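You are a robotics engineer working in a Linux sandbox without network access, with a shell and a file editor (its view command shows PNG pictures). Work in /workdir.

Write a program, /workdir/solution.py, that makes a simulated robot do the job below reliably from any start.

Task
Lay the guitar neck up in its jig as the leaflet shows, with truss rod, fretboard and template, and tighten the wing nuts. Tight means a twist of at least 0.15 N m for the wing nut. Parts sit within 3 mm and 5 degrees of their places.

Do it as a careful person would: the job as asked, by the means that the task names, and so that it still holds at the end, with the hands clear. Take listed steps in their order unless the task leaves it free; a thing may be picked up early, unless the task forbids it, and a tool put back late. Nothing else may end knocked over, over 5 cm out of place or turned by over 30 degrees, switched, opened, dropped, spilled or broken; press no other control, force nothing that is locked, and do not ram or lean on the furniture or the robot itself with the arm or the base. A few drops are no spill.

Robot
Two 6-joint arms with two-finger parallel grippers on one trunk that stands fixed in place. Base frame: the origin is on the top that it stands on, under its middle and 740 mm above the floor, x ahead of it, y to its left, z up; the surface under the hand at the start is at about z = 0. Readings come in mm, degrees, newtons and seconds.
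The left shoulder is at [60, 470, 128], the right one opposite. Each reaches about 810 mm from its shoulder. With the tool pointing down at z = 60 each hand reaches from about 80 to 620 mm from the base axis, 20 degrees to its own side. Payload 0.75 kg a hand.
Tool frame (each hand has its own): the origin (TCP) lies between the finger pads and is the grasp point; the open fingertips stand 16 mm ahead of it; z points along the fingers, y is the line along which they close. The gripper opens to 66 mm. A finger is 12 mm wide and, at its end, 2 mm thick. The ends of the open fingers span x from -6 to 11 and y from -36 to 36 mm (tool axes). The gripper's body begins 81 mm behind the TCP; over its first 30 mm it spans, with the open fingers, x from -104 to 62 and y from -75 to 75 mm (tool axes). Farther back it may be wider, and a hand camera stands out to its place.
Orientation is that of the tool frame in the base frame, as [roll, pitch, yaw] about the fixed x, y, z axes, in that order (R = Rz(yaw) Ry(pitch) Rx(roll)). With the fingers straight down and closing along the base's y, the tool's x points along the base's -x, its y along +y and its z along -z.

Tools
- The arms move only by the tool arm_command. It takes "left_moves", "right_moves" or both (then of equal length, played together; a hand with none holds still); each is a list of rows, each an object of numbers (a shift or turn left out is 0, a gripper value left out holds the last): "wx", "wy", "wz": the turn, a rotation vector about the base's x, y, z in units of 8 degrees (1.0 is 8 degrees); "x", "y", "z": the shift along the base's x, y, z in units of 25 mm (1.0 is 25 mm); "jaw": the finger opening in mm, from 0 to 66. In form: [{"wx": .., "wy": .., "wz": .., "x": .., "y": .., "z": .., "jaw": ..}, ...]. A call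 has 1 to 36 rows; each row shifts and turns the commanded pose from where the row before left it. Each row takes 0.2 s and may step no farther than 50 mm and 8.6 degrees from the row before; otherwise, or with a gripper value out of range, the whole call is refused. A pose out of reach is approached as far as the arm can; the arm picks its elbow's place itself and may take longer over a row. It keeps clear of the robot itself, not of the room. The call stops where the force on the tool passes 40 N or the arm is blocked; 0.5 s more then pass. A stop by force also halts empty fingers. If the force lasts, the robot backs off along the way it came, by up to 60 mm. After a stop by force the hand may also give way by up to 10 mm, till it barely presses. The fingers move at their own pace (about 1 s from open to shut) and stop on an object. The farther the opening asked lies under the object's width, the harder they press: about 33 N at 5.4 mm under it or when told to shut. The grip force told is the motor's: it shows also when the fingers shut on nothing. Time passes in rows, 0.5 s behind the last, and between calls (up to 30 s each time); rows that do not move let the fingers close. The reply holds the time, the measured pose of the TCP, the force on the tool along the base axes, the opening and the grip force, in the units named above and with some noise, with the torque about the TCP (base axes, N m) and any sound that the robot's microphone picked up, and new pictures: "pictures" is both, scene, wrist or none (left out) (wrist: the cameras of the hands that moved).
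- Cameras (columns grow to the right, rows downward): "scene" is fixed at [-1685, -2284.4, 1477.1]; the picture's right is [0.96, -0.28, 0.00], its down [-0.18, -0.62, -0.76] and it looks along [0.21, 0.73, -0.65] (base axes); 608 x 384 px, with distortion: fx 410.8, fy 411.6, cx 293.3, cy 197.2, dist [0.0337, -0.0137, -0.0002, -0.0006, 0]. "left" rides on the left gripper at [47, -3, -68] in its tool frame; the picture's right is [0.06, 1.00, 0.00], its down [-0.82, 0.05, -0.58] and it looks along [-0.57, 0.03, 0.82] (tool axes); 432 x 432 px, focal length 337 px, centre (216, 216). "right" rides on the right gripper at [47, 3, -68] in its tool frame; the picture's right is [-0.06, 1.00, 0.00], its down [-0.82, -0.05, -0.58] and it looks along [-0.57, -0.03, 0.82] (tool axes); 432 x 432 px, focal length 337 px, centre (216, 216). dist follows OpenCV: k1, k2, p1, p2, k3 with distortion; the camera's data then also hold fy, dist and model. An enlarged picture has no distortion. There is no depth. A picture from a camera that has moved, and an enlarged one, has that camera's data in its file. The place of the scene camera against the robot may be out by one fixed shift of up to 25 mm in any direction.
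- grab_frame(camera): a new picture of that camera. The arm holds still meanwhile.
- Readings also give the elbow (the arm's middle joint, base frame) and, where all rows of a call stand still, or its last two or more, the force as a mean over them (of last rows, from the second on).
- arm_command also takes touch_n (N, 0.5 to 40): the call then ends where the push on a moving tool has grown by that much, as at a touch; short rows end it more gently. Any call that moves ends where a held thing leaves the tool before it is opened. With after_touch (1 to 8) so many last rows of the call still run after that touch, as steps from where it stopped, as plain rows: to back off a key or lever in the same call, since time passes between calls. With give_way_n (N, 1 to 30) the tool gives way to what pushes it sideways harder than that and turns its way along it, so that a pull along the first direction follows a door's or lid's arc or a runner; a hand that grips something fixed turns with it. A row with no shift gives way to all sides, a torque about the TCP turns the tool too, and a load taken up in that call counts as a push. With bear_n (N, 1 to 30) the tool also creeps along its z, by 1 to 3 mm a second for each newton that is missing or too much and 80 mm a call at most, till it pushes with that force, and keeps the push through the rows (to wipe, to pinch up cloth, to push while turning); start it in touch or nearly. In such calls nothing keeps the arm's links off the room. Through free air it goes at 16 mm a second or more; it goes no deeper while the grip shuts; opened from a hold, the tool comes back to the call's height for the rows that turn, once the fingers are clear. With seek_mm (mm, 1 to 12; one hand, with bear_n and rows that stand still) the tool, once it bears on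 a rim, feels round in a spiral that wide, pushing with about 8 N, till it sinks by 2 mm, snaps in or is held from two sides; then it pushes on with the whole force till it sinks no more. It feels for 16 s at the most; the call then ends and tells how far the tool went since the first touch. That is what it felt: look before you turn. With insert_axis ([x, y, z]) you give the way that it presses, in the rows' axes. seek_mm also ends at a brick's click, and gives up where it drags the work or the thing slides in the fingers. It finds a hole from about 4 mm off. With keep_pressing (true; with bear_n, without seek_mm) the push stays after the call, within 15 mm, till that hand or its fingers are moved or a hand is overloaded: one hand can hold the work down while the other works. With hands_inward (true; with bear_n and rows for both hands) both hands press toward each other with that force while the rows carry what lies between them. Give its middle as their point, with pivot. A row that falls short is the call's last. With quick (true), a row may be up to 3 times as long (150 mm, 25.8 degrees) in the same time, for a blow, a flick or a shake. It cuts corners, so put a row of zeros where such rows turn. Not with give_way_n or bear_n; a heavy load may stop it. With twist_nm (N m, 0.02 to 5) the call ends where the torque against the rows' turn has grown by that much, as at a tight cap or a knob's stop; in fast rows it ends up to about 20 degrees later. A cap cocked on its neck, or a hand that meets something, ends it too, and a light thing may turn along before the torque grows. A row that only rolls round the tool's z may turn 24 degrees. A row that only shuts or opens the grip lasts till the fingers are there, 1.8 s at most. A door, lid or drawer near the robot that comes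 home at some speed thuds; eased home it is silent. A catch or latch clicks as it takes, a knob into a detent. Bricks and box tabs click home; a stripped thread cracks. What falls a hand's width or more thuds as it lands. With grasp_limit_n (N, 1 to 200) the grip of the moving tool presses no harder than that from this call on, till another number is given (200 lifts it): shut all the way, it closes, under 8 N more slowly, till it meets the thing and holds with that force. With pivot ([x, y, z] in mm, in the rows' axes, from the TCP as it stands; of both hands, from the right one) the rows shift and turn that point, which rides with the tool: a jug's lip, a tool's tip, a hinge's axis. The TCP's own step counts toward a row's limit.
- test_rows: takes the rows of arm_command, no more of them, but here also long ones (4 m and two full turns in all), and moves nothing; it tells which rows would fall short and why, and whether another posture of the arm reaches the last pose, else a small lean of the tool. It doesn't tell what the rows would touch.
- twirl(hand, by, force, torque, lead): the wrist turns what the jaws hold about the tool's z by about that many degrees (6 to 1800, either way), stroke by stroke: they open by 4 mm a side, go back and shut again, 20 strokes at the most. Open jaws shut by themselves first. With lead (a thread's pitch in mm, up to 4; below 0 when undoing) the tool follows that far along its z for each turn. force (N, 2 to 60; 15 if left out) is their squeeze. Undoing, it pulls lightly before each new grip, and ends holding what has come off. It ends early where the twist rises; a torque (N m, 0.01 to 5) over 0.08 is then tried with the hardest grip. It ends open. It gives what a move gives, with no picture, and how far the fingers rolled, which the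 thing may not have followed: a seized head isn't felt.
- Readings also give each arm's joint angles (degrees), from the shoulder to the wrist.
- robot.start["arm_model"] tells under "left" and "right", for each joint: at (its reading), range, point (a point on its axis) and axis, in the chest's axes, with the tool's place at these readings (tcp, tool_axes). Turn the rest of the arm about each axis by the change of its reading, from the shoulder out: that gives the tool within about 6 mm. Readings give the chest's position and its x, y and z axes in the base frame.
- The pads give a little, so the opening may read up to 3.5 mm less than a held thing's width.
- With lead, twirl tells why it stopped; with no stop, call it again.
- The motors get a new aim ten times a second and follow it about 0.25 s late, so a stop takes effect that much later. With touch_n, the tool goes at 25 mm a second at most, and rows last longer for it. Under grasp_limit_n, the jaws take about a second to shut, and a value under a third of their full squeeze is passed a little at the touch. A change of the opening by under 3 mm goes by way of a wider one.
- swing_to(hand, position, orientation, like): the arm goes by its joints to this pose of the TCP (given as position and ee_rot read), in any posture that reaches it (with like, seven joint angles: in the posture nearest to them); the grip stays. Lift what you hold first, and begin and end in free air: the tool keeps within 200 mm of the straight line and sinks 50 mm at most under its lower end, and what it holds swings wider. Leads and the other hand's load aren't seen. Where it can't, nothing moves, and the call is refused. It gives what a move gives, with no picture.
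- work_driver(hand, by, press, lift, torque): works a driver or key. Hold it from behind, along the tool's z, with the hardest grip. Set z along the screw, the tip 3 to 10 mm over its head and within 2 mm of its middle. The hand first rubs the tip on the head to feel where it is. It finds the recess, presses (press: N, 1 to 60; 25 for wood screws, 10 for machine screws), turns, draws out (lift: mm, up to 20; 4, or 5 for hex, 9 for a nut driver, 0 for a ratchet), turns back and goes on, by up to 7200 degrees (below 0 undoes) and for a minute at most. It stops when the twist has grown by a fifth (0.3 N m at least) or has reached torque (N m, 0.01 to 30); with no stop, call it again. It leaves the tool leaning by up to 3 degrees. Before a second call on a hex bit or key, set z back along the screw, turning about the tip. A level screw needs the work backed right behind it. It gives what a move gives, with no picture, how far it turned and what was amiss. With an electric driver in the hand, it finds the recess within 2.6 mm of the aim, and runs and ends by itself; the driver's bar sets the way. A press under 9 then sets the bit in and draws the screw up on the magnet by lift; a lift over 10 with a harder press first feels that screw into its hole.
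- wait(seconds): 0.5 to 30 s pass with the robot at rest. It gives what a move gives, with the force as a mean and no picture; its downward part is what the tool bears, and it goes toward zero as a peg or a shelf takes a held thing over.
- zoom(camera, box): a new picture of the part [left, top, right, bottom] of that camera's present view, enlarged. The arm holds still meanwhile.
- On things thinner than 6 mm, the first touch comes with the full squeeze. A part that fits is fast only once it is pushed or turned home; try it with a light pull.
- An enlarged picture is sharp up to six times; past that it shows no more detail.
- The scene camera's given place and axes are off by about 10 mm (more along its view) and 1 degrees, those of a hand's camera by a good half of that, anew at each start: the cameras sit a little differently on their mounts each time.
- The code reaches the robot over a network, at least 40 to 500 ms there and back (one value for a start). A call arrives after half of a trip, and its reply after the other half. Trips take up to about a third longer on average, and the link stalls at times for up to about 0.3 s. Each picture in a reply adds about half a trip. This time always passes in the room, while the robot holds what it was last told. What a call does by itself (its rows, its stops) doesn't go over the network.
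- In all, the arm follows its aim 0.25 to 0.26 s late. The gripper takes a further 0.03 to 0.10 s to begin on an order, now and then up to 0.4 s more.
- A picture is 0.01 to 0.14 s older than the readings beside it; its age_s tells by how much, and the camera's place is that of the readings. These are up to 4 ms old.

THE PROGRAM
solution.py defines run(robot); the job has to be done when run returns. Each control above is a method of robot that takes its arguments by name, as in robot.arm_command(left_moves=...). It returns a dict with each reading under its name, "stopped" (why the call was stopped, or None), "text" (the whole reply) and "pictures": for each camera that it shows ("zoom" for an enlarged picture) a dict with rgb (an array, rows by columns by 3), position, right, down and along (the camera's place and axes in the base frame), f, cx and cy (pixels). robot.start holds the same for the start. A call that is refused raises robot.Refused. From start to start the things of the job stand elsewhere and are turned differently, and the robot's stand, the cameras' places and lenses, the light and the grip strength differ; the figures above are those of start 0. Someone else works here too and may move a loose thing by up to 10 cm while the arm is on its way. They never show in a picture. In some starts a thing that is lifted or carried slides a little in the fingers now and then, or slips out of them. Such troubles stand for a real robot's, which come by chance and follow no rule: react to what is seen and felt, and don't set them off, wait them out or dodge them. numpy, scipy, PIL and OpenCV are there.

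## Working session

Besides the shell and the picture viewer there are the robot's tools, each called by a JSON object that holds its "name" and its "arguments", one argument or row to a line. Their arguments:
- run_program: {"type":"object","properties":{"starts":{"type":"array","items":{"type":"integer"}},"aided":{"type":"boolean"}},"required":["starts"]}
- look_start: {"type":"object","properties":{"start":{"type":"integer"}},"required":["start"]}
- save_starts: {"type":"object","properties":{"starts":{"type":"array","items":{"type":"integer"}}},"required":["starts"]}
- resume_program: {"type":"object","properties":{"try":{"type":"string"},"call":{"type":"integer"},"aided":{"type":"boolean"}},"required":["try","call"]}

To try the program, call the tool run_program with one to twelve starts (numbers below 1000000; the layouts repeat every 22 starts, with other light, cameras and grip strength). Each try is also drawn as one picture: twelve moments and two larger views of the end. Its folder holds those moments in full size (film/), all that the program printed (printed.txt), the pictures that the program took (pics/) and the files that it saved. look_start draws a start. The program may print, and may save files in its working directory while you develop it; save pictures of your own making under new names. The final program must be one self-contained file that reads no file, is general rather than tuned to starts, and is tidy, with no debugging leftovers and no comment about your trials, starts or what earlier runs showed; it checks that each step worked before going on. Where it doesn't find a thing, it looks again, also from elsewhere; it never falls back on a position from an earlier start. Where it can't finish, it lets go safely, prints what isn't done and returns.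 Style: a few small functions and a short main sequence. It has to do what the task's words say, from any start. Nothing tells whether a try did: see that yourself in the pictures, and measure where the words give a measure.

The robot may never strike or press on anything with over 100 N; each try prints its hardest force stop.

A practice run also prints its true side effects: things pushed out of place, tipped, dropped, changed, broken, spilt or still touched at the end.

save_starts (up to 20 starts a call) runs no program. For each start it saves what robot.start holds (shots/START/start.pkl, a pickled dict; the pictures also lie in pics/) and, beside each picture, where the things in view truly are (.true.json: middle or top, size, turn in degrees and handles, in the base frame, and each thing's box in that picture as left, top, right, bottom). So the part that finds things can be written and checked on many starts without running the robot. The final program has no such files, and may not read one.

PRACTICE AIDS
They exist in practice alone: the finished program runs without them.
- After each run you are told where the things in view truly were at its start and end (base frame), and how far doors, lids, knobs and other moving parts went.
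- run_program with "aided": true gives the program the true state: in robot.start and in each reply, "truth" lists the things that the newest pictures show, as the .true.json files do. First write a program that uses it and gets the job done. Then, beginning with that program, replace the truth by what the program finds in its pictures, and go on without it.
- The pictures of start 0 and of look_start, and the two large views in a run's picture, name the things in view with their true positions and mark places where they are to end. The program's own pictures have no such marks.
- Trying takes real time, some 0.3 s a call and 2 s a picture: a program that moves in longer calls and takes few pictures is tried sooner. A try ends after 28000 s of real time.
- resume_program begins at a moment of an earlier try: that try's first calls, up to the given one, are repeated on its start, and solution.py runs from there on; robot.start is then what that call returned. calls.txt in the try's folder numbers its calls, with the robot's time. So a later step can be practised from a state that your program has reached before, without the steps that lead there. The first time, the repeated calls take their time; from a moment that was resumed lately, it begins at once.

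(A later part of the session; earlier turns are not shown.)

```bash
cd /workdir && cat src/c_vision.py
```

```text
# ---------------------------------------------------------------- matching shapes to pictures

def log_colours(rgb):
    logs = np.log(np.float32(rgb) + 4)
    return np.dstack([logs[..., 0] - logs[..., 1], logs[..., 2] - logs[..., 1], logs.mean(-1)])


def bench_colour(images):
    """The commonest near-grey colour."""
    pixels = np.vstack([log_colours(cv2.blur(rgb, (3, 3))).reshape(-1, 3) for rgb in images])
    pixels = pixels[(pixels[:, 2] > 4.3) & (pixels[:, 2] < 5.45)]
    counts = cv2.GaussianBlur(np.histogram2d(*pixels[:, :2].T, bins=60, range=[[-.3, .3]] * 2)[0], (0, 0), 2)[:38]
    peak = np.array(np.unravel_index(counts.argmax(), counts.shape)) / 100 - .295
    return np.float32(np.median(pixels[abs(pixels[:, :2] - peak).max(1) < .05], 0))


def misfit(seen, colours, shadow=False):
    """Squared distance of pixels from these colours. Where the picture is burnt out the hue counts less; in shadow
    the brightness does, above all for strong colours."""
    off = seen[..., :3] - COLOUR_MEAN[colours]
    slack = COLOUR_SPREAD[colours] + seen[..., 3:] * np.float32([.1, .03, .05])
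    if shadow:
        slack[..., 2] += np.maximum(.2, norm(COLOUR_MEAN[colours, :2], axis=-1)) * (off[..., 2] < 0)
    return ((off / slack) ** 2).sum(-1)


class Picture:
    """A hand camera's picture, with the state of the arm that took it."""

    def __init__(self, data, hand, joints, opening, bench):
        self.hand, self.joints, self.fingers = hand, joints, finger_shape(opening)
        self.f, self.centre, self.size = data['f'], np.array([data['cx'], data['cy']]), len(data['rgb'])
        rgb = cv2.GaussianBlur(np.float32(data['rgb']), (0, 0), .6)
        self.colours = np.dstack([log_colours(rgb) - bench, np.clip(rgb.max(-1) / 10 - 24.2, 0, 1)])
        grey = (abs(self.colours[..., :2]).max(-1) < .04) & (abs(self.colours[..., 2]) < .5)
        if grey.mean() > .05:
            self.colours[..., 2] -= .7 * np.median(self.colours[grey, 2])
        self.maps = {}

    def project(self, points):
        return points[..., :2] / np.maximum(points[..., 2:], 1) * self.f + self.centre

    def slopes(self, points, origin):
        """Pixels by which points move, per twist about origin."""
        shift = np.dstack([np.tile(np.eye(2), (len(points), 1, 1)), -points[:, :2] / points[:, 2:]])
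        shift *= self.f / points[:, 2:, None]
        return np.dstack([shift, np.cross((points - origin)[:, None], shift)])

    def classes(self):
        """Per pixel, how much it looks like each material. Steel is told by grey detail, black by a dark dot."""
        likely = np.exp(-misfit(self.colours[..., None, :], slice(None)) / 2) / COLOUR_SPREAD.prod(1)
        likely[..., COLOUR['steel']] /= 10
        shares = likely / (likely.sum(-1, keepdims=True) + .05)
        for alike in ([COLOUR['wood'], COLOUR['pine']], [COLOUR['white'], COLOUR['maple']]):
            shares[..., alike] = shares[..., alike].sum(-1, keepdims=True)
        light = np.ascontiguousarray(self.colours[..., 2])
        detail = light - (cv2.medianBlur(np.uint8(np.clip(light * 50 + 150, 0, 255)), 41) / 50 - 3)
        grey = np.exp(-(norm(cv2.blur(self.colours[..., :2], (5, 5)), axis=-1) / .14) ** 4)
        shares[..., COLOUR['steel']] = grey * np.clip(cv2.blur(abs(detail), (3, 3)) / .15 - .3, 0, 1)
        filled = cv2.morphologyEx(light, cv2.MORPH_CLOSE, cv2.getStructuringElement(cv2.MORPH_ELLIPSE, (17, 17)))
        shares[..., COLOUR['black']] = np.clip((filled - light) / .5 - .4, 0, 1)
        robot = cv2.morphologyEx(np.uint8(light < -.8), cv2.MORPH_OPEN, np.ones((19, 19), np.uint8))
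        return np.float32((shares - .3) * (cv2.dilate(robot, np.ones((9, 9), np.uint8)) == 0)[..., None])

    def likeness(self, pixels, colours, blur=0):
        """How much the pixels look like these colours: from -0.3 to 0.7, and 0 where they cannot be seen."""
        if not self.maps:
            self.maps[0] = np.pad(self.classes(), ((1, 1), (1, 1), (0, 0)))
        if blur not in self.maps:
            self.maps = {0: self.maps[0], blur: cv2.blur(self.maps[0], (blur, blur), borderType=cv2.BORDER_REPLICATE)}
        cells = np.clip(pixels + 1, 0, self.size + 1).astype(int)
        return self.maps[blur][cells[..., 1], cells[..., 0], colours]


def solids_at(shape, T, growth=-.3):
    """A shape's solids, grown by that much, as planes in the frame in which it lies at T."""
    return [planes @ inv(T) - [0, 0, 0, growth] for planes in shape.solids]


def hidden(points, solids):
    """Which points, in the camera's frame, lie behind a solid."""
    ends = points * (1 - 4 / norm(points, axis=1, keepdims=True))
    behind = np.zeros(len(points), bool)
    for planes in solids:
        rate = ends @ planes[:, :3].T + 1e-9
        cut = -planes[:, 3] / rate
        behind |= np.where(rate < 0, cut, 0).max(1) < np.where(rate > 0, cut, 1).min(1).clip(None, 1)
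    return behind


def visible_edges(picture, shape, T, solids):
    """The shape's edge points that show when it lies at T in the camera's frame, some 4 px apart."""
    rows = shape.edges
    point, (outward, tangent, depth) = apply(T, rows[:, :3]), (rows[:, k:k + 3] @ T[:3, :3].T for k in (3, 6, 9))
    kind, colour = rows[:, 13], rows[:, 12].astype(int)
    curved = kind == ROUND
    across = np.cross(tangent[curved], point[curved])
    outward[curved] = across / norm(across, axis=1, keepdims=True) * rows[curved, 9:10]
    point[curved] += outward[curved]
    pixel = picture.project(point)
    normal = (picture.project(point + tangent / 10) - pixel)[:, ::-1] * [1, -1]
    normal *= np.sign(((picture.project(point + outward / 10) - pixel) * normal).sum(1))[:, None]
    normal /= norm(normal, axis=1, keepdims=True) + 1e-9
    flank = ((picture.project(point + depth) - pixel) * normal).sum(1)
    shows = (flank < .7) | curved | (kind == CREASE) & (flank > 3.5)
    k = np.flatnonzero(shows & (point[:, 2] > 20) & (abs(pixel - picture.size / 2) < picture.size / 2 - 4).all(1))
    cell = np.c_[pixel[k] // 4, (np.arctan2(*normal[k].T) * 2 / np.pi + .3) % 4 // 1] @ [1, 500, 250000]
    k = k[np.unique(cell, return_index=True)[1]]
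    k = k[~hidden(point[k], solids + solids_at(shape, T))]
    darker = (kind == CREASE) & (flank > 1) | (kind == HOLE)
    return pixel[k], normal[k], picture.slopes(point[k], T[:3, 3]), colour[k], darker[k]


def find_edges(picture, pixel, normal, colour, darker, reach):
    """Along each normal: how well each step of colour suits the edge, how far out it lies, and whether the part is
    too dark there to tell."""
    steps = np.arange(-reach - 3, reach + 3.01, .5)
    grid = pixel[:, None] + normal[:, None] * steps[:, None] - .5
    along = (normal[:, ::-1] * [1, -1])[:, None]
    seen = sum(cv2.remap(picture.colours, *np.float32(grid + along * k).transpose(2, 0, 1), cv2.INTER_LINEAR,
                         borderMode=cv2.BORDER_REPLICATE) for k in (-1, 0, 1)) / 3

    def at(values, shift):
        return values[:, 6 + shift:len(steps) - 6 + shift]

    strange, seen = misfit(seen, colour[:, None], shadow=True), seen[..., :3]
    rgb = np.exp(seen @ np.float32([[2, -1, -1], [-1, -1, 2], [3, 3, 3]]) / 3)
    slope = norm(at(rgb, 1) - at(rgb, -1), axis=-1)
    before, after = np.roll(slope, 1, 1), np.roll(slope, -1, 1)
    contrast = norm((at(seen, 3) - at(seen, -3)) * [2, 2, 1], axis=-1)
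    leaves = np.where(darker[:, None], at(seen, 4)[..., 2] < at(seen, -4)[..., 2] - .08,
                      np.clip((at(strange, 4) - at(strange, -4) - 1) / 3, np.isin(colour, METALS)[:, None], 1))
    merit = ((slope >= before) & (slope > after)) * leaves * np.clip(contrast / .3 - .3, 0, 1)
    merit /= 1 + (np.minimum(at(strange, -4), at(strange, -6)) / 12) ** 3
    merit[:, [0, -1]] = 0
    fraction = (before - after) / 4 / np.minimum(before - 2 * slope + after, -1e-6)
    return merit, steps[6:-6] + np.clip(fraction, -.3, .3), seen[:, :13, 2].mean(1) < -.95


def rough_fit(picture, shape, T, prior, solids, blur):
    """The twist, drawn from the prior, that best puts the shape's spots on their colours."""
    points = apply(T, shape.spots[:, :3])
    shows = (points[:, 2] > 30) & ~hidden(points, solids + solids_at(shape, T))
    shows &= (abs(picture.project(points) - picture.size / 2) < .6 * picture.size).all(1)
    points, colours, weights = points[shows], shape.spots[shows, 3].astype(int), shape.spots[shows, 4]
    pixel, slopes = picture.project(points), picture.slopes(points, T[:3, 3])
    mean, cov, random = np.zeros(6), prior, np.random.default_rng(0)
    for blur in [b for b in (25, 17, 11, 7) if b <= blur] + [5, 5, 5]:
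        tries = random.multivariate_normal(mean, cov, 1500, check_valid='ignore')
        score = picture.likeness(pixel + np.tensordot(tries, slopes, (1, 2)), colours, blur) @ weights
        best = tries[np.argsort((tries @ inv(prior) * tries).sum(1) / 4 - score)[:50]]
        mean, cov = best.mean(0), np.cov(best.T) * 1.5
    return mean


def fit(picture, shape, T, prior, solids):
    """Fits a shape expected at T. Gives the information on its twist (matrix and vector) and the share of the edges
    that agree, taken in the direction where it is least; None if too little of the shape should show."""
    slopes = visible_edges(picture, shape, T, solids)[2]
    if len(slopes) < 12:
        return None
    doubt = np.sqrt(np.percentile((slopes @ prior * slopes).sum(2).max(1), 80))
    twist, reach = np.zeros(7), np.clip(2.5 * doubt + 2, 4, 44)
    if doubt > 6 and len(shape.spots):
        twist[:6], reach = rough_fit(picture, shape, T, prior, solids, doubt * 1.5), 12
    stiffness = block_diag(inv(prior), 6)       # the seventh unknown is by how many px all edges seem to swell
    for reach in np.geomspace(reach, 3, 2 + int(np.log2(reach / 3))).round():
        pixel, normal, both_ways, colour, darker = visible_edges(picture, shape, moved(T, twist), solids)
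        if len(pixel) < 12:
            return None
        merit, offset, covered = find_edges(picture, pixel, normal, colour, darker, reach)
        slopes, rows = np.c_[np.einsum('ni,nij->nj', normal, both_ways), ~darker], np.arange(len(pixel))
        offset += (slopes[:, :6] @ twist[:6])[:, None]
        for width in np.geomspace(reach / 1.5, reach / 4, 4):
            weight = merit / (1 + ((offset - (slopes @ twist)[:, None]) / width) ** 2) ** 2
            pick = weight.argmax(1)
            matrix, vector = (slopes.T * weight[rows, pick]) @ slopes, slopes.T @ (weight * offset)[rows, pick]
            twist = np.linalg.solve(matrix + stiffness, vector)
    agree = (merit[rows, pick] > .15) & (abs(offset[rows, pick] - slopes @ twist) < 1.5)
    if (agree | ~covered).sum() < 12:
        return None
    floor = 2 * np.einsum('nij,nik->jk', both_ways, both_ways) / len(pixel) + 1e-3 * np.eye(6)
    share = eigvalsh(*(slopes[k, :6].T @ slopes[k, :6] + floor for k in (agree, agree | ~covered)))[0]
    share = min(share, agree.mean() * 2)
    swell = matrix[:6, 6] / (matrix[6, 6] + stiffness[6, 6])
    return matrix[:6, :6] - np.outer(swell, matrix[6, :6]), vector[:6] - swell * vector[6], share


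def sweep(picture, shape, T, prior, turns, solids):
    """Tries a small shape in each of these poses against T and at every likely shift across the view. Gives the best
    share of its edges that lie on steps of brightness, with that shift in pixels and that pose."""
    slopes = picture.slopes(T[None, :3, 3], T[:3, 3])[0]
    doubt = slopes @ prior @ slopes.T + np.eye(2)
    span = int(min(3.5 * np.sqrt(doubt.diagonal().max()), 14 * picture.f / T[2, 3]))
    shifts = np.dstack(np.meshgrid(*[np.arange(-span, span + 1)] * 2))
    light = np.ascontiguousarray(picture.colours[..., 2])
    steps = abs(np.dstack([cv2.Sobel(light, -1, 1, 0), cv2.Sobel(light, -1, 0, 1)]) @ np.float32(circle(0, 0, 1)[:8]).T)
    steps = cv2.blur(np.clip((steps - 2 * np.roll(steps, 4, -1)) / .3 - .3, 0, 1), (3, 3))
    steps, best = np.pad(steps.transpose(2, 0, 1), ((0, 0), (span, span), (span, span))), (0, None, None)
    for turn in turns:
        pixel, normal = visible_edges(picture, shape, T @ turn, solids)[:2]
        directions = np.int32(np.round(np.arctan2(normal[:, 1], normal[:, 0]) * 8 / np.pi)) % 8
        score = -(shifts @ inv(doubt) * shifts).sum(2) / 250
        for (u, v), direction in zip(np.int32(pixel), directions):
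            score += steps[direction, v:v + len(score), u:u + len(score)] / max(len(pixel), 30)
        if score.max() > best[0]:
            best = score.max(), shifts.reshape(-1, 2)[score.argmax()], turn
    return best


def mosaic(views, grid, layers):
    """For each (height, colour), a map of how well it suits the sharpest picture that far over the grid's points."""
    maps, best = {layer: np.zeros(grid.shape[:2], np.float32) for layer in layers}, np.zeros(grid.shape[:2])
    for picture, camera in views:
        for k, (z, colour) in enumerate(layers):
            points = apply(inv(camera), grid + [0, 0, z])
            pixels = picture.project(points)
            if k == 0:
                sharpness = picture.f * (camera[2, 3] - z) / norm(points, axis=-1) ** 3
                better = (sharpness > best) & (points[..., 2] > 30) & (picture.likeness(pixels, 0) != 0)
                best[better] = sharpness[better]
            maps[z, colour][better] = picture.likeness(pixels[better], int(colour), 3)
    return maps


def search(views, shape, rest, floor, area):
    """Where in the area (low x, low y, high x, high y) a shape may lie in that way on a floor, which is a height or
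    a function that gives it: a list of (score, pose), best first. A full match scores about 1."""
    spots, weights = apply(rest, shape.spots[:, :3]), shape.spots[:, 4]
    weights = weights / (np.where(weights > 0, .7, -.3) @ weights)
    radius = norm(spots[:, :2], axis=1).max()
    cell = np.clip(radius / 30, 1.5, 3.5)
    margin = int(radius / cell) + 2
    xs, ys = (np.arange(area[k] - margin * cell, area[k + 2] + margin * cell, cell) for k in (0, 1))
    grid = np.dstack(np.meshgrid(xs, ys, [0], indexing='ij'))
    grid[..., 2] = floor(grid[..., :2]) if callable(floor) else floor
    layers = list(zip(spots[:, 2].round(), shape.spots[:, 3]))
    maps = mosaic(views, grid, sorted(set(layers)))
    rows, columns = len(xs) - 2 * margin, len(ys) - 2 * margin
    best, best_yaw = np.full((rows, columns), -1.), np.zeros((rows, columns))
    for yaw in np.arange(0, 360, min(12, 130 * cell / radius)):
        score = np.zeros((rows, columns), np.float32)
        cells = np.int32(np.round(spots[:, :2] @ rot('z', yaw)[:2, :2].T / cell)) + margin
        for (i, j), layer, weight in zip(cells, layers, weights):
            cv2.scaleAdd(maps[layer][i:i + rows, j:j + columns], weight, score, score)
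        best_yaw[score > best] = yaw
        best = np.maximum(best, score)
    found, apart = [], int(22 / cell)
    while len(found) < 10 and best.max() > 0:
        i, j = np.unravel_index(best.argmax(), best.shape)
        found.append((best[i, j], flat(*grid[i + margin, j + margin], best_yaw[i, j]) @ rest))
        best[max(i - apart, 0):i + apart, max(j - apart, 0):j + apart] = 0
    return found
```

```bash
cd /workdir && cat src/d_world.py src/e_arm.py
```

```text
# ---------------------------------------------------------------- where things are

OFFSET_SPREAD = np.array([.6, 1.5, 2.5, 1.5, 2, 3])      # degrees between the joints and their readings
PLAY_SPREAD = np.array([.06, .1, .15, .15, .2, .15])     # the part of that which changes with posture and load
GOOD, SURE, FAIR = .35, .45, .28      # shares of edges that make a match: as a rule, after a wide search, of a nut


def given_mount(hand):
    return pose([47, -2.8 * SIDE[hand], -68], rot('xyz', [-35.07, 0, 90 - 3.41 * SIDE[hand]]))


class World:
    """A tree of frames (bench, hands, cameras, parts) with one covariance over all their errors."""

    def __init__(self, chains, joints):
        self.chains, self.joints = chains, joints
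        self.value, self.parent, self.slot, self.cov = {}, {}, {}, np.zeros((0, 0))
        self.homes, self.misses = {}, []       # the places each part was taken from; the tool's poses at failed grips
        for hand in SIDE:
            self.put((hand, 'offset'), np.zeros(6), OFFSET_SPREAD)
            self.put((hand, 'play'), np.zeros(6), PLAY_SPREAD)
            self.put((hand, 'camera'), given_mount(hand), spread(5, .6), hand)

    def put(self, name, value, deviations, parent=None):
        """Enters a thing, or forgets what was known of it."""
        if name not in self.slot:
            self.slot[name] = slice(len(self.cov), len(self.cov) + 6)
            self.cov = np.pad(self.cov, (0, 6))
        self.value[name], self.parent[name] = value, parent
        self.cov[self.slot[name]] = self.cov[:, self.slot[name]] = 0
        self.loosen(name, deviations)

    def loosen(self, name, deviations, axes=np.eye(3)):
        axes = block_diag(axes, axes)
        self.cov[self.slot[name], self.slot[name]] += axes * np.square(deviations) @ axes.T

    def forget(self, name):
        self.value.pop(name, None)

    def snapshot(self):
        return copy.deepcopy((self.value, self.parent, self.slot, self.cov, self.joints))

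    def restore(self, snapshot):
        self.value, self.parent, self.slot, self.cov, self.joints = copy.deepcopy(snapshot)

    def parts(self):
        known = (None, *SIDE, *self.value)
        return [name for name in self.value if isinstance(name, str) and self.parent[name] in known]

    def offsets(self, hand):
        return self.value[hand, 'offset'] + self.value[hand, 'play']

    def follow(self, hand, joints):
        """Takes new joint readings; the farther the arm went, the less of its play is still known."""
        keep, slot = np.exp(-norm(joints - self.joints[hand]) / 40 - .01), self.slot[hand, 'play']
        self.joints[hand] = joints
        self.value[hand, 'play'] *= keep
        self.cov[slot] *= keep
        self.cov[:, slot] *= keep
        self.loosen((hand, 'play'), PLAY_SPREAD * np.sqrt(1 - keep ** 2))

    def frame(self, name):
        """A thing's pose in the base frame, and its twist per error of the state."""
        slopes = np.zeros((6, len(self.cov)))
        if name is None:
            return np.eye(4), slopes
        if name in SIDE:
            T, J = self.chains[name].forward(self.joints[name] + self.offsets(name))
            slopes[:, self.slot[name, 'offset']] = slopes[:, self.slot[name, 'play']] = J
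            return T, slopes
        base, slopes = self.frame(self.parent[name])
        T = base @ self.value[name]
        slopes = lever(base, T) @ slopes
        slopes[:, self.slot[name]] += block_diag(base[:3, :3], base[:3, :3])
        return T, slopes

    def relative(self, name, to):
        (T, slopes), (base, base_slopes) = self.frame(name), self.frame(to)
        return inv(base) @ T, block_diag(base[:3, :3], base[:3, :3]).T @ (slopes - lever(base, T) @ base_slopes)

    def __getitem__(self, name):
        return self.frame(name)[0]

    def attach(self, name, parent):
        """From now on the thing moves with that parent."""
        self.value[name], slopes = self.relative(name, parent)
        self.parent[name], change = parent, np.eye(len(self.cov))
        change[self.slot[name]] = slopes
        self.cov = change @ self.cov @ change.T

    def learn(self, slopes, matrix, vector):
        gain = self.cov @ slopes.T @ inv(matrix @ slopes @ self.cov @ slopes.T + np.eye(len(matrix)))
        step = gain @ vector
        self.cov -= gain @ matrix @ slopes @ self.cov
        self.cov = (self.cov + self.cov.T) / 2
        for name, value in self.value.items():
            self.value[name] = moved(value, step[self.slot[name]]) if value.ndim == 2 else value + step[self.slot[name]]

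    def assume(self, name, to, T, deviations):
        """Takes it as known that a thing lies at T against another."""
        now, slopes = self.relative(name, to)
        self.learn(slopes, np.diag(deviations ** -2.), twist_to(T, now) / deviations ** 2)

    def edges(self, but):
        """The edge points of all parts but one and what it carries."""
        return np.vstack([apply(self[part], SHAPES[kind_of(part)].edges[:, :3])
                          for part in self.parts() if but not in (part, self.parent[part])])

    def top(self, points):
        """The height of the bench, or of the parts on it, at these x and y."""
        top = np.zeros(points.shape[:-1])
        for planes in (planes for part in self.parts() for planes in solids_at(SHAPES[kind_of(part)], self[part], 0)):
            up = planes[:, 2] + 1e-9
            cut = -(points @ planes[:, :2].T + planes[:, 3]) / up
            low, high = cut[..., up < 0].max(-1), cut[..., up > 0].min(-1)
            top = np.maximum(top, high * (high > low))
        return top

    def solids(self, picture, part):
        """The other things that can hide a part's edges, as planes in the camera's frame."""
        view = inv(self[picture.hand, 'camera'])
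        things = {name: SHAPES[kind_of(name)] for name in self.parts() if name != part}
        things[picture.hand] = picture.fingers
        growth = {name: 2.5 for name in self.parts() if self.parent[name] == part} | {self.parent[part]: -.8}
        return [planes for name, shape in things.items()
                for planes in solids_at(shape, view @ self[name], growth.get(name, .8))]

    def match(self, picture, name, shape, solids):
        """Learns from a shape in a picture. Gives the share of its edges found, or None if too few should show."""
        T, slopes = self.relative(name, (picture.hand, 'camera'))
        noise = np.diag(spread(.12, .04) ** 2)
        result = fit(picture, shape, T, slopes @ self.cov @ slopes.T + noise, solids)
        if result is None:
            return None
        matrix, vector, share = result
        if share > GOOD:
            damping = inv(np.eye(6) + matrix @ noise)
            self.learn(slopes, damping @ matrix, damping @ vector)
        return share

    def see(self, picture, parts=None):
        """Learns from the parts in a picture but for the nuts, the large and well-known ones first."""
        self.follow(picture.hand, picture.joints)
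        parts = parts or [part for part in self.parts() if kind_of(part) != 'nut']
        parts = sorted(parts, key=lambda part: list(SHAPES).index(kind_of(part)))
        return {part: self.match(picture, part, SHAPES[kind_of(part)], self.solids(picture, part)) for part in parts}

    def see_again(self, pictures, part):
        """Learns from a part in earlier pictures. Gives the shares of its edges found where it should show."""
        joints = dict(self.joints)
        shares = [self.see(picture, [part])[part] for picture in pictures]
        for hand in SIDE:
            self.follow(hand, joints[hand])
        return [share for share in shares if share is not None] or [0]

    def see_nut(self, picture, nut, doubt, least=FAIR):
        """Learns where a nut is, how it is turned and, if it is loose, in what way it lies. Tells whether it shows."""
        def turns(way):
            yaws = range(-24, 25, 3) if held else range(-180, 180, 4) if tilt_of(way) else range(-88, 90, 4)
            return [inv(rest) @ flat(0, 0, 0, yaw) @ way for yaw in yaws]

        self.see(picture)
        before, held, solids = self.snapshot(), self.parent[nut] in SIDE, self.solids(picture, nut)
        rest = np.eye(4) if self.parent[nut] else rest_of(nut, self[nut])
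        self.loosen(nut, doubt)
        T, slopes = self.relative(nut, (picture.hand, 'camera'))
        prior = slopes @ self.cov @ slopes.T + np.diag(spread(0 if held else 3, 0) ** 2)
        score, shift, turn = sweep(picture, SHAPES['nut'], T, prior, turns(rest), solids)
        if score < least + .15 and not self.parent[nut]:
            other = sweep(picture, SHAPES['nut'], T, prior, sum(map(turns, rests(nut)), []), solids)
            if other[0] > max(score + .05, FAIR + .1):
                score, shift, turn = other
        if score > least:
            self.learn(picture.slopes(apply(T, [(0, 0, 10)]), T[:3, 3])[0] @ slopes, np.eye(2), shift)
            self.value[nut] = self.value[nut] @ turn
        else:
            self.restore(before)
        return score > least

    def camera_of(self, picture):
        tool = self.chains[picture.hand].forward(picture.joints + self.value[picture.hand, 'offset'])[0]
        return tool @ self.value[picture.hand, 'camera']
# ---------------------------------------------------------------- moving an arm

REACH = 600                                           # shoulder to wrist, with the elbow still a little bent
CLEAR = 150                                           # at this height a hand and its load clear all on the bench
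RUN_UP = np.array([1.2, 2.2, 1.8, 1.5, -1.5, 2])      # degrees of travel that take up the friction of each joint
LAG = np.array([-.28, .25, .05, -.18, .15, -.27])     # usual degrees from aim to reading after such a run-up
BACKLASH = np.array([.55, 1.1, 1.3, .35, -.4, .5])    # how much more a joint trails when it goes the other way
FINGER_TIP, BODY = 16.5, np.array(list(product((-104, -20, 62), (-75, 0, 75), [-81])))
MAST = np.linspace([0, 0, 0], [0, 0, 400], 21)
SLIDE = spread([8, 1, 6], [1.5, 6, 1.5])              # how far a part may slide in the fingers, in the tool's axes
FREE_VIEW = 22                                        # degrees from the tool's z at which the fingers hide least


def row_between(start, end):
    twist = twist_to(end, start)
    return dict(zip(('x', 'y', 'z', 'wx', 'wy', 'wz'), np.r_[twist[:3] / 25, np.degrees(twist[3:]) / 8].tolist()))


def gripper_corners(opening):
    """The tips and roots of the fingers and the gripper's body, in the tool's frame."""
    tips, roots = (product(xs, (-opening / 2 - thick, opening / 2 + thick), [z])
                   for xs, thick, z in (((-2.5, 6.5), 2, FINGER_TIP), ((-22, 30), 32, -41)))
    return np.array([*tips, *roots, *BODY])


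class Arm:
    """An arm with its gripper and camera. It takes true poses; aim holds the joint angles told to the motors."""

    def __init__(self, robot, world, hand):
        self.robot, self.world, self.hand, self.chain = robot, world, hand, world.chains[hand]
        self.shoulder, self.aim, self.lag = self.chain.points[1], self.chain.home, LAG
        self.bench, self.hold, self.adrift = None, None, True
        self.clockwise = np.sign(self.chain.axes[5] @ self.chain.tool[:3, 2])
        tool = self.read(robot.start)
        self.camera_shift = robot.start['pictures'][hand]['position'] - (tool @ given_mount(hand))[:3, 3]

    @property
    def tool(self):
        return self.world[self.hand]

    @property
    def roll(self):
        """The wrist's turn, clockwise as seen from behind the fingers."""
        return self.world.joints[self.hand][5] * self.clockwise

    @property
    def give(self):
        """By how many mm something holds the tool above its aim."""
        return (self.chain.forward(self.world.joints[self.hand] - self.lag)[0] - self.chain.forward(self.aim)[0])[2, 3]

    @property
    def is_up(self):
        return self.tool[2, 3] > CLEAR - 18

    @property
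    def load(self):
        return next((part for part in self.world.parts() if self.world.parent[part] == self.hand), None)

    @property
    def holds(self):
        return max(self.hold.width - 6, self.hold.width / 3) < self.opening < self.hold.width + 5

    def read(self, reply):
        tool = pose(reply[f'{self.hand}_position'], rot('xyz', reply[f'{self.hand}_ee_rot']))
        self.world.follow(self.hand, self.chain.inverse(tool, np.array(reply[f'{self.hand}_joint angles'])[JOINTS])[0])
        self.opening = reply[f'{self.hand}_width']
        self.stopped = reply.get('stopped') or ('out of reach' if 'out of reach' in reply.get('text', '') else None)
        return tool

    def arrive(self, reply, aim=None):
        """Takes the reply to a move. Tells whether the move got to its aim."""
        self.read(reply)
        self.aim = aim
        if self.stopped or aim is None:
            self.aim, self.adrift = self.world.joints[self.hand] - self.lag, True
        if self.load and not self.holds:
            raise Slipped('slips from the fingers')
        return not self.stopped

    def wrist(self, T):
        return apply(T, [0, 0, -200]) - self.shoulder

    def joints_for(self, T, seed=None):
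        """The aim for a pose; at the very end of its reach the tool leans a little."""
        stretch = norm(self.wrist(T))
        axis = np.cross(T[:3, 2], self.wrist(T) / stretch)
        T = moved(T, np.r_[0, 0, 0, axis / (axis @ axis + 1e-6) * max(0, stretch - REACH) / 200])
        return self.chain.inverse(T, seed)[0] - self.world.offsets(self.hand) - self.lag

    def strain(self, T, opening=66, wound=False):
        """How awkward a pose is; infinite where it is out of reach or meets the arm's base, the mast or the bench.
        A wound wrist is ready for a long clockwise turn."""
        stretch, corners = norm(self.wrist(T)), apply(T, gripper_corners(opening))
        mast = apply(inv(T), MAST)
        room = np.r_[norm(corners[:, :2] - self.shoulder[:2], axis=1) - np.where(corners[:, 2] < 108, 108, 72),
                     norm(corners[:, :2], axis=1).min() - 60, corners[-len(BODY):, 2].min() - 6,
                     norm(mast - np.clip(mast, BODY.min(0) - [0, 0, 30], BODY.max(0)), axis=1).min() - 32]
        if stretch > REACH + 5 or room.min() < 0:
            return np.inf
        roll = (self.chain.guess(T)[5] + 180) % 360 - 180
        winding = abs(roll + 130 * self.clockwise) if wound else max(0, abs(roll) - 110)
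        return np.interp(stretch, [520, 590, 605], [0, 2, 8]) + np.maximum(0, 20 - room).sum() / 2.5 + winding / 20

    def reaches(self, T, opening=66):
        q, miss = self.chain.inverse(T)
        return self.strain(T, opening) < np.inf and miss < .1 and abs(q[5]) < 163 and 15 < q[4] < 120

    def overhead(self, T):
        """The pose lifted clear of the bench, and drawn toward the shoulder if it would be out of reach."""
        T = raised(T, max(0, CLEAR - T[2, 3]))
        wrist = self.wrist(T)
        return flat(*wrist[:2] * min(0, np.sqrt((REACH - 4) ** 2 - wrist[2] ** 2) / norm(wrist[:2]) - 1), 0) @ T

    def rows_to(self, start, end, step, turn):
        """How many rows lie between two aims, at that many mm and degrees a row."""
        twist = twist_to(self.chain.forward(end)[0], self.chain.forward(start)[0])
        return max(norm(twist[:3]) / step, np.degrees(norm(twist[3:])) / turn) + 1e-6

    def send(self, aims, jaw=None, **options):
        """Plays a row for each aim, or more where one would be too long. Tells whether all of them ran."""
        turn = 24 if options.get('quick') else 8.4
        aims = np.vstack([np.linspace(a, b, 2 + int(max(self.rows_to(a, b, 48, turn), abs(b - a)[5] / 24)))[1:]
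                          for a, b in zip([self.aim, *aims], aims)])
        for batch in np.array_split(aims, -(-len(aims) // 36)):
            poses = [self.chain.forward(q)[0] for q in [self.aim, *batch]]
            rows = [row_between(*pair) for pair in zip(poses, poses[1:])]
            if jaw is not None:
                rows[0]['jaw'] = jaw
            if not self.arrive(self.robot.arm_command(**{f'{self.hand}_moves': rows}, **options), batch[-1]):
                return False
        return True

    def glide(self, path, step=45, turn=8, **options):
        """Eases along a path of aims, by at most step mm and turn degrees a row."""
        path = np.vstack([self.aim] + [np.linspace(a, b, 2 + int(abs(b - a).max() / 3))[1:]
                                       for a, b in zip([self.aim, *path], path)])
        length = np.cumsum([0] + [self.rows_to(a, b, step, turn) for a, b in zip(path, path[1:])])
        count = np.arange(1, int(length[-1] + 1.7) + 2)
        marks = np.cumsum(np.minimum(np.minimum(count, count[::-1]), 2.5))
        marks *= length[-1] / marks[-1]
        return self.send(np.transpose([np.interp(marks, length, joint) for joint in path.T]), **options)

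    def straight(self, start, end, seed):
        """Aims along the straight line between two poses, with each joint's backlash taken up."""
        twist, aims = twist_to(end, start), [seed]
        for share in np.linspace(0, 1, 2 + int(norm(twist[:3]) / 20)):
            aims.append(self.joints_for(moved(start, twist * share), aims[-1]))
        against = np.clip(.5 - 2.5 * np.gradient(aims[1:], axis=0) * np.sign(RUN_UP), 0, 1)
        return list(aims[1:] - BACKLASH * against)

    def shift(self, T, **options):
        return self.glide(self.straight(self.tool, T, self.aim), **options)

    def lift(self, height):
        return self.shift(raised(self.tool, height), step=12)

    def sunk(self, depth):
        return self.chain.inverse(raised(self.chain.forward(self.aim)[0], -depth), self.aim)[0]

    def lower(self, depth, step=5):
        """Lowers the aim, wherever the tool is; what stops the tool is pressed the harder."""
        return self.glide([self.sunk(part) for part in np.linspace(0, depth, 2 + int(abs(depth) / 10))[1:]], step=step)

    def seek(self):
        """Bears down and feels round till the held part sinks in as far as it goes."""
        rows = {f'{self.hand}_moves': [{'z': 0}] * 2}
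        self.arrive(self.robot.arm_command(**rows, bear_n=6, seek_mm=4, insert_axis=[0, 0, -1]))

    def swing(self, T):
        """Goes quickly to a pose in free air."""
        q = self.joints_for(T)
        aim = self.chain.forward(q)[0]
        angles = Rotation.from_matrix(aim[:3, :3]).as_euler('xyz', degrees=True)
        try:
            reply = self.robot.swing_to(hand=self.hand, position=aim[:3, 3].tolist(), orientation=angles.tolist(),
                                        like=np.insert(q, 2, 0).tolist())
        except self.robot.Refused:
            return self.glide([q])
        self.adrift = False
        return self.arrive(reply, q)

    def rise(self):
        return self.is_up or self.shift(self.overhead(self.tool))

    def travel(self, T):
        """Up, over and down to a pose."""
        return self.rise() and self.swing(self.overhead(T)) and (T[2, 3] > CLEAR - 1 or self.shift(T))

    def settle(self, T, tolerance, radius=0, tries=4):
        """Comes to a pose by the same run-up again and again, until all within radius of the tool is that near."""
        if self.adrift:
            self.swing(self.tool)
        for attempt in range(tries):
            q = self.joints_for(T, self.aim)
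            if not self.send([q - RUN_UP * share for share in (1, 1, .66, .33, 0)]):
                return False
            change = (self.world.joints[self.hand] - q - self.lag) * max(.5, 1 - .3 * attempt)
            self.lag = np.clip(self.lag + change, LAG - 1.5, LAG + 1.5)
            miss = twist_to(T, self.tool)
            if np.hypot(norm(miss[:2]), miss[5] * radius) < tolerance:
                break
        return True

    def set_jaw(self, opening):
        self.send([self.aim] * 2, jaw=opening)

    def viewpoint(self, point, distance, slant=4, avoid=None):
        """A pose from which the camera sees a point, if it can at that slant, with the tool well away from avoid."""
        yaw = np.degrees(np.arctan2(*(point - self.shoulder)[1::-1]))
        for slant in sorted(range(4, 65, 6), key=lambda angle: abs(angle - slant)):
            turn = rot('yz', [FREE_VIEW - slant, yaw]) @ DOWN[:3, :3]
            sight, nearest = turn @ rot('y', -FREE_VIEW)[:, 2], point - turn @ given_mount(self.hand)[:3, 3]
            T = pose(nearest - sight * max(distance, (nearest[2] - CLEAR) / sight[2]), turn)
            if self.reaches(T) and (avoid is None or norm(T[:2, 3] - avoid[:2]) > 260):
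                return T

    def park(self):
        spot = flat(270, 400 * SIDE[self.hand], 220) @ DOWN
        if norm(self.tool[:3, 3] - spot[:3, 3]) > 30:
            self.travel(spot)

    def shoot(self, point=None, radius=0):
        """A picture's data; with a radius, an enlarged picture of what lies that near the point."""
        if not radius:
            return self.robot.grab_frame(camera=self.hand)['pictures'][self.hand]
        whole = self.robot.start['pictures'][self.hand]
        seen, size = apply(inv(self.world[self.hand, 'camera']), point), len(whole['rgb'])
        half = int(np.clip(radius * whole['f'] / seen[2], size / 12, size / 2))
        centre = np.int32(np.clip(seen[:2] / seen[2] * whole['f'] + size / 2, half, size - half))
        return self.robot.zoom(camera=self.hand, box=np.r_[centre - half, centre + half].tolist())['pictures']['zoom']

    def develop(self, data):
        axes = Rotation.from_matrix(np.transpose([data['right'], data['down'], data['along']])).as_matrix()
        tool = pose(data['position'] - self.camera_shift, axes) @ inv(given_mount(self.hand))
        joints = self.chain.inverse(tool, self.world.joints[self.hand])[0]
        return Picture(data, self.hand, joints, self.opening, self.bench)

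    def look(self, point=None, radius=0):
        return self.develop(self.shoot(point, radius))

    def inspect(self, part, doubt, zoom=0, point=None):
        """Looks at a part, or round a point of it, that may have moved by about doubt; if it does not match, allows
        for much more. Tells whether it shows."""
        world = self.world
        picture = self.look(world[part][:3, 3] if point is None else point, zoom)
        if kind_of(part) == 'nut':
            return world.see_nut(picture, part, doubt)
        world.loosen(part, doubt)
        if (world.see(picture)[part] or 0) > GOOD:
            return True
        before = world.snapshot()
        world.loosen(part, SLIDE if world.parent[part] in SIDE else 4 * doubt)
        if (world.see(picture, [part])[part] or 0) > SURE:
            return True
        world.restore(before)
        return False
```

```bash
cd /workdir && cat src/f_find.py src/g_take.py
```

```text
# ---------------------------------------------------------------- finding the parts

BARS, NUTS, PINS = ([f'{kind} {k}' for k in range(count)] for kind, count in (('bar', 2), ('nut', 4), ('pin', 2)))
LOOSE = [['neck'], ['board'], ['rod'], ['template'], ['block'], BARS, NUTS]
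LEAST_SCORE = dict(jig=.2, neck=.5, rod=.6, board=.5, template=.28, bar=.55, block=.6, nut=.73)
LIES_AT = dict(rod=REST_TOP, board=REST_TOP, template=REST_TOP)
RADIUS = dict(neck=330, rod=214, board=210, template=65, bar=46, block=45, pin=0, nut=0)
# A large part that has fallen may lie at these heights, and askew by about these angles.
STACK = (0, 14, 28, 42, 56)
ASKEW = dict(neck=(8, 2, 4), rod=(.5, 5, 4), board=(14, 3, 4), template=(5, 5, 4), bar=(12, 3, 4), block=(.1, .1, 4))
BENCH = (50, -600, 690, 680)
# x, y, z, yaw and pitch of the left hand for pictures that cover its half of the bench
SURVEY = [(290, 145, 250, -29, 18), (428, 276, 224, -6, 19), (479, 584, 343, -90, 16), (269, 477, 305, 108, 29),
          (169, 174, 366, 89, 32)]
SECOND_SURVEY = [(370, 145, 312, -154, 21), (395, 585, 279, -20, 21), (471, 320, 373, 142, 33),
                 (236, 445, 294, 98, 28), (112, 148, 323, -4, 12)]


def survey(arms, views):
    """Pictures of the whole bench."""
    pictures = []
    for arm in arms:
        side, shots = SIDE[arm.hand], []
        if arm.bench is not None:
            clear_the_way(arms, arm)
        for x, y, z, yaw, pitch in views:
            arm.travel(pose([x, y * side, z], rot('yz', [pitch, yaw * side])) @ DOWN)
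            shots.append(arm.shoot())
        arm.park()
        if arm.bench is None:
            arm.bench = bench_colour([shot['rgb'] for shot in shots])
        pictures += [arm.develop(shot) for shot in shots]
    return pictures


def covers(world, part, point, margin):
    """Whether a point lies over a part's outline."""
    corners = SHAPES[kind_of(part)].edges[:, :2]
    inside = apply(inv(world[part]), point)[:2]
    return (inside > corners.min(0) - margin).all() and (inside < corners.max(0) + margin).all()


def is_taken(world, others, T):
    return any(covers(world, other, T[:3, 3], 6) for other in others) or norm(abs(T[:2, 3]) - [60, 470]) < 105


def locate(world, pictures, parts):
    """Searches the pictures for like parts that lie on the bench, and enters them. Gives those still missing.
    Their edges must bear a find out, except for nuts, which are too small for that from afar."""
    kind, missing = kind_of(parts[0]), list(parts)
    views = [(picture, world.camera_of(picture)) for picture in pictures]
    for score, T in search(views, SHAPES[kind], np.eye(4), LIES_AT.get(kind, 0), BENCH):
        if missing and score > LEAST_SCORE[kind] and not is_taken(world, world.parts(), T):
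            before, (shift, turn) = world.snapshot(), dict(jig=(20, 3), nut=(6, 15)).get(kind, (6, 4))
            world.put(missing[0], T, spread([shift, shift, .1], [.03, .03, turn]))
            if kind == 'nut' or max(world.see_again(pictures, missing[0])) > SURE:
                missing.pop(0)
            else:
                world.restore(before)
    return missing


def find_all(world, arms):
    wanted = [['jig'], *LOOSE]
    for views in (SURVEY, SECOND_SURVEY):
        pictures = survey(arms, views)
        for picture in pictures[::3]:
            world.match(picture, picture.hand, picture.fingers, [])
        wanted = [missing for parts in wanted if (missing := locate(world, pictures, parts))]
        if not wanted:
            break
    else:
        raise Trouble(f'not found: {", ".join(sum(wanted, []))}')
    for pin, y in zip(PINS, (22, -22)):
        world.put(pin, flat(0, y, BLOCK_THICK / 2), spread(.3, .5), 'block')


def clear_the_way(arms, arm):
    for other in arms:
        if other is not arm:
            other.park()


def go_look(arms, point, distance, slant=4):
    """Brings the nearer hand's camera to a point. Gives that arm, or None."""
    arm = min(arms, key=lambda arm: norm(arm.shoulder - point))
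    view = arm.viewpoint(point, distance, slant)
    clear_the_way(arms, arm)
    return arm if view is not None and arm.travel(view) else None


def look_round(world, arms, points):
    """Pictures of three points, each at another slant."""
    pictures = []
    for point, slant in zip(points, (4, 28, 16)):
        if arm := go_look(arms, point * [1, 1, 0], 360, slant):
            pictures.append(arm.look())
            world.see(pictures[-1])
    return pictures


def guesses(world, pictures, part, last, area):
    """The likeliest poses of a part that may have fallen anywhere; those near its last pose come first."""
    kind, views = kind_of(part), [(picture, world.camera_of(picture)) for picture in pictures]
    ways, floors = rests(part)[:1 + (kind == 'pin')], STACK if RADIUS[kind] else [world.top]
    found = [find for way, floor in product(ways, floors) for find in search(views, SHAPES[kind], way, floor, area)]
    if kind == 'rod':
        found += [(score, T @ flat(24, 0, 0, 180)) for score, T in found]
    if kind == 'block':
        found = [(score, T @ flat(0, 0, 0, 180 * (T[:3, 0] @ last[:3, 0] < 0))) for score, T in found]
    found.sort(key=lambda find: min(norm((find[1] - last)[:2, 3]), 250) / 500 - find[0] - min(find[1][2, 3], 10) / 60)
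    like = [other for other in world.parts() if kind_of(other) == kind]
    return [T for score, T in found if score > .3 and not is_taken(world, like, T)][:20 if kind == 'rod' else 10]


def fit_best(world, pictures, part, poses):
    """Enters a large part where its edges fit best, from these poses to begin with. Tells whether they fit."""
    before, fits = world.snapshot(), []
    for T in poses:
        world.put(part, T, np.zeros(6))
        world.loosen(part, spread(7, ASKEW[kind_of(part)]), T[:3, :3])
        shares = world.see_again(pictures, part)
        if max(shares) > SURE:
            fits.append((np.mean(shares), world.snapshot()))
        world.restore(before)
    if fits:
        world.restore(max(fits, key=lambda fit: fit[0])[1])
    return bool(fits)


def visit(world, arms, part, poses):
    """Goes to see a small part at each of these poses, till it shows. Tells whether it did."""
    for T in poses:
        world.put(part, T, spread([4, 4, .5], [.03, .03, 8]))
        if arm := go_look(arms, T[:3, 3], 200, 22):
            picture = arm.look(apply(T, [0, 0, 10]), 60)
            if world.see_nut(picture, part, spread(0, 0), .4) if part in NUTS else (world.see(picture)[part] or 0) > .5:
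                return True
    world.forget(part)
    return False


def find_again(world, arms, part):
    """Looks for a part that is not where it was thought to be: round that place first, then all over the bench."""
    last, radius = world[part], RADIUS[kind_of(part)]
    spot, homes = last[:2, 3], world.homes.get(part, [])
    if part in PINS and visit(world, arms, part, [home for home in homes if norm(home[:2, 3] - spot) < 10][-1:]):
        return
    world.forget(part)
    for views in (None, SECOND_SURVEY, SURVEY):
        ends = apply(last, [(radius * share, 0, 0) for share in (0, -.7, .7)])
        pictures = survey(arms, views) if views else look_round(world, arms, ends)
        poses = guesses(world, pictures, part, last, BENCH if views else np.r_[spot - 170, spot + 170])
        if fit_best(world, pictures, part, poses) if radius else visit(world, arms, part, poses):
            return
    raise Trouble(f'{part} is lost')
# ---------------------------------------------------------------- taking a part

LEAFLET = 210       # the hands keep from going farther than this past the jig, where the leaflet leans
# Where the fingertips go on a part, how far they may slide or be skewed, and the part's width and top there.
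Hold = namedtuple('Hold', 'x y height yaw slide skew width opening top')
HOLDS = dict(
    neck=[Hold(26, 0, 3, 0, 0, 0, 51.3, 66, NECK_THICK)], rod=[Hold(0, 0, 4.5, 0, 0, 0, 5.8, 24, 9)],
    board=[Hold(0, 0, .8, 0, 0, 0, 49.5, 66, BOARD_THICK)], template=[Hold(0, 1.5, .8, 4, 0, 0, 54, 66, BOARD_THICK)],
    bar=[Hold(0, 0, 4, 90, 16, 0, 24, 42, BAR_THICK)], pin=[Hold(0, 0, 17, 0, 0, 0, 6, 24, PIN_LENGTH)],
    nut=[Hold(0, 0, 0, 0, 0, 20, 14.2, 28, 18), Hold(0, 0, 10, 90, 0, 12, 34, 44, 18),
         Hold(13, 0, 10, 0, 0, 0, 3.5, 12, 18), Hold(-13, 0, 10, 0, 0, 0, 3.5, 12, 18)])
FALLEN_HOLDS = dict(nut=Hold(0, -2.5, 0, 90, 0, 0, 33, 46, 16), pin=Hold(0, -2.5, 0, 90, 0, 0, 6, 24, 6))
Plan = namedtuple('Plan', 'arm hold grip leaning target')


def has_fallen(world, part):
    return tilt_of(rest_of(part, world[part])) > 0


def grips(world, part, upright):
    """Ways to hold a part: cost, the hold, the tool's pose against the part, and that pose leaning to reach farther."""
    kind, rest = kind_of(part), rest_of(part, world[part])
    holds, spins, tilts, leans = HOLDS[kind], (0, 180), range(-30, 31, 10), [0]
    if has_fallen(world, part):
        holds, tilts = [] if upright else [FALLEN_HOLDS[kind]], range(-45, 46, 5)
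    elif upright:
        holds, tilts = holds[:1], [0]
    elif kind == 'pin':
        spins = range(0, 360, 30)
    elif RADIUS[kind] < 50:
        leans = (0, -6, 6, -12, 12)
    for rank, hold in enumerate(holds):
        slides, skews = np.unique(np.linspace(-hold.slide, hold.slide, 5)), {-hold.skew, 0, hold.skew}
        for slide, skew, spin, tilt, lean in product(slides, skews, spins, tilts, leans):
            place = flat(hold.x, hold.y, hold.height + abs(tilt) / 15, hold.yaw) @ flat(slide, 0, 0, spin + skew)
            tool, leaning = (place @ pose([0, 0, 0], rot('xy', [angle, tilt])) @ DOWN @ flat(-1, 0, -FINGER_TIP)
                             for angle in (0, lean))
            cost = 8 * min(rank, 2) + abs(slide) / 10 + abs(skew) / 5 + abs(tilt) / 5 + abs(lean) / 1.5
            yield cost, hold, inv(rest) @ tool, inv(rest) @ raised(leaning, abs(lean) / 5)


def crowding(way, tool, others, picking=True):
    """How near the open gripper comes to the edges of other parts; infinite if it cannot get there. When it picks,
    none of them may lie between the fingers either."""
    points = apply(inv(tool), others[others[:, 2] > apply(tool, [0, 0, FINGER_TIP])[2] + 1])
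    gripper = finger_shape(way.hold.opening)
    gripper.solid(BODY[:, :2], -111, -81)
    if picking:
        gripper.solid(rectangle(2, 0, 9, way.hold.opening), 0, FINGER_TIP)
    gap = min((points @ planes[:, :3].T + planes[:, 3]).max(1).min(initial=5) for planes in gripper.solids)
    return 3 * (5 - gap) if gap > 1.5 and way.arm.reaches(tool, way.hold.opening) else np.inf


def picks(world, arms, part, upright):
    """The ways to pick a part up, with their costs, cheapest first. Ways that have failed cost more."""
    ways, source, leaflet = [], world[part], world['jig'][0, 3] + LEAFLET
    for arm, (cost, hold, grip, leaning) in product(arms, grips(world, part, upright)):
        tool = source @ leaning
        cost += max(arm.strain(raised(tool, height), hold.opening) for height in (0, 45))
        cost += max(0, (apply(tool, BODY) @ [1, 0, -.36]).max() - leaflet) / 15
        cost += 10 * sum((abs(twist_to(tool, miss)) < spread(10, 8)).all() for miss in world.misses)
        ways.append((cost, Plan(arm, hold, grip, leaning, None)))
    return sorted(ways, key=lambda option: option[0])


def plan(world, arms, part, targets, upright=False):
    """The easiest way for one arm to bring a part to one of the targets, or None."""
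    best, least, others = None, np.inf, world.edges(part)
    for cost, way in picks(world, arms, part, upright):
        if cost >= least:
            break
        cost += crowding(way, world[part] @ way.leaning, others)
        for target in targets if cost < least else []:
            tool = target @ way.grip
            total = cost + way.arm.strain(raised(tool, 12 if upright else 30), wound=upright) + tilt_of(target) / 2
            if total < least and (total := total + crowding(way, tool, others, False)) < least:
                best, least = way._replace(target=target), total
    return best


def container(world, part):
    return 'block' if world.parent[part] == 'block' else part


def is_there(world, arm, part, shift, turn):
    """Looks whether a part lies about where it should, and learns just where."""
    part = container(world, part)
    return arm.inspect(part, spread([shift, shift, .1], [.05, .05, turn]), zoom=70 * (RADIUS[kind_of(part)] == 0))


def let_go(world, arm):
    """Opens the fingers and draws the hand up and away."""
    if arm.load:
        world.attach(arm.load, None)
    arm.set_jaw(max(arm.hold.opening, min(round(arm.opening), 66)))
    arm.lift(45)
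    arm.shift(arm.overhead(arm.tool), jaw=66)


def close_in(world, way, part):
    """Brings the open fingers down round a part. Where they go right down to the bench, its touch tells their height,
    and a look whether the part lies between them."""
    arm, hold = way.arm, way.hold
    for _ in range(3):
        tool, floor = world[part] @ way.leaning, (world[part] @ inv(rest_of(part, world[part])))[2, 3]
        if not arm.settle(raised(tool, hold.top - hold.height + 5), .8, min(RADIUS[kind_of(part)], 60)):
            return False
        arm.lower(arm.tool[2, 3] - tool[2, 3] + (-.4 if hold.height else 3))
        if hold.height:
            return True
        gap = apply(arm.tool, gripper_corners(arm.opening))[:, 2].min() - floor
        if abs(gap) < 6 and floor < 3:
            world.assume(arm.hand, None, raised(arm.tool, -gap - floor), spread([99, 99, .3], 99))
        if arm.give > 2.5:
            arm.lower(1.5 - arm.give)
        if is_there(world, arm, part, 1, 1) and gap < 6 and abs((inv(arm.tool) @ world[part] @ way.leaning)[0, 3]) < 2:
            return True
        arm.lift(hold.top + 5)
    return False


def off_the_bases(world, arms, part):
    """The shift that takes a part out from under the arms' shoulders."""
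    outline = apply(world[part], SHAPES[kind_of(part)].edges[:, :3])[:, :2]
    nearest = min((point - arm.shoulder[:2] for arm in arms for point in outline), key=norm)
    return flat(*nearest * max(0, 128 / norm(nearest) - 1), 0)


def take(world, arms, way, part):
    """Grips a part and lifts it a little."""
    arm, kind = way.arm, kind_of(part)
    if way.hold.opening < 66:
        arm.set_jaw(way.hold.opening)
    arm.shift(raised(world[part] @ way.leaning, 40), jaw=way.hold.opening)
    expect(is_there(world, arm, part, 1.5, 1), 'is not where it was')
    world.misses.append(world[part] @ way.leaning)
    expect(close_in(world, way, part), 'is hard to get at')
    aside, home = off_the_bases(world, arms, part), world[part]
    world.attach(part, arm.hand)
    with suppress(Slipped):
        arm.set_jaw(0)
    if not arm.holds:
        world.attach(part, 'block' if part in PINS and part not in world.homes else None)
        raise Mishap('cannot be gripped')
    world.misses.pop()
    world.homes.setdefault(part, []).append(aside @ home)
    shift, turn = dict(template=(1, 8), nut=(.4, 8)).get(kind, (.4, .4))
    world.loosen(part, spread([2 if kind == 'template' else .5, 4, .5], [8, 1.5, 4]))
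    world.assume(part, arm.hand, inv(way.grip), spread([99, shift, 99], [.8, 99, turn]))
    if aside[:2, 3].any():
        arm.shift(raised(aside @ arm.tool, 12), step=12)
    arm.lift(45)


def fetch(world, arms, part, targets, upright=False):
    """Picks a part up so that it can be brought to one of the targets. Gives the plan, or None if there is none."""
    for _ in range(4):
        way, planned = plan(world, arms, part, targets, upright), world[part]
        if way is None:
            return None
        clear_the_way(arms, way.arm)
        way.arm.hold, tool = way.hold, planned @ way.leaning
        way.arm.travel(way.arm.overhead(tool @ flat(0, 0, (CLEAR - tool[2, 3]) / tool[2, 2])))
        expect(is_there(world, way.arm, part, 3, 2), 'is not where it was')
        has_room = crowding(way, world[part] @ way.leaning, world.edges(part)) < np.inf
        if has_room and (abs(twist_to(world[part], planned)) < spread(12, 12)).all():
            break
    take(world, arms, way, part)
    return way
```

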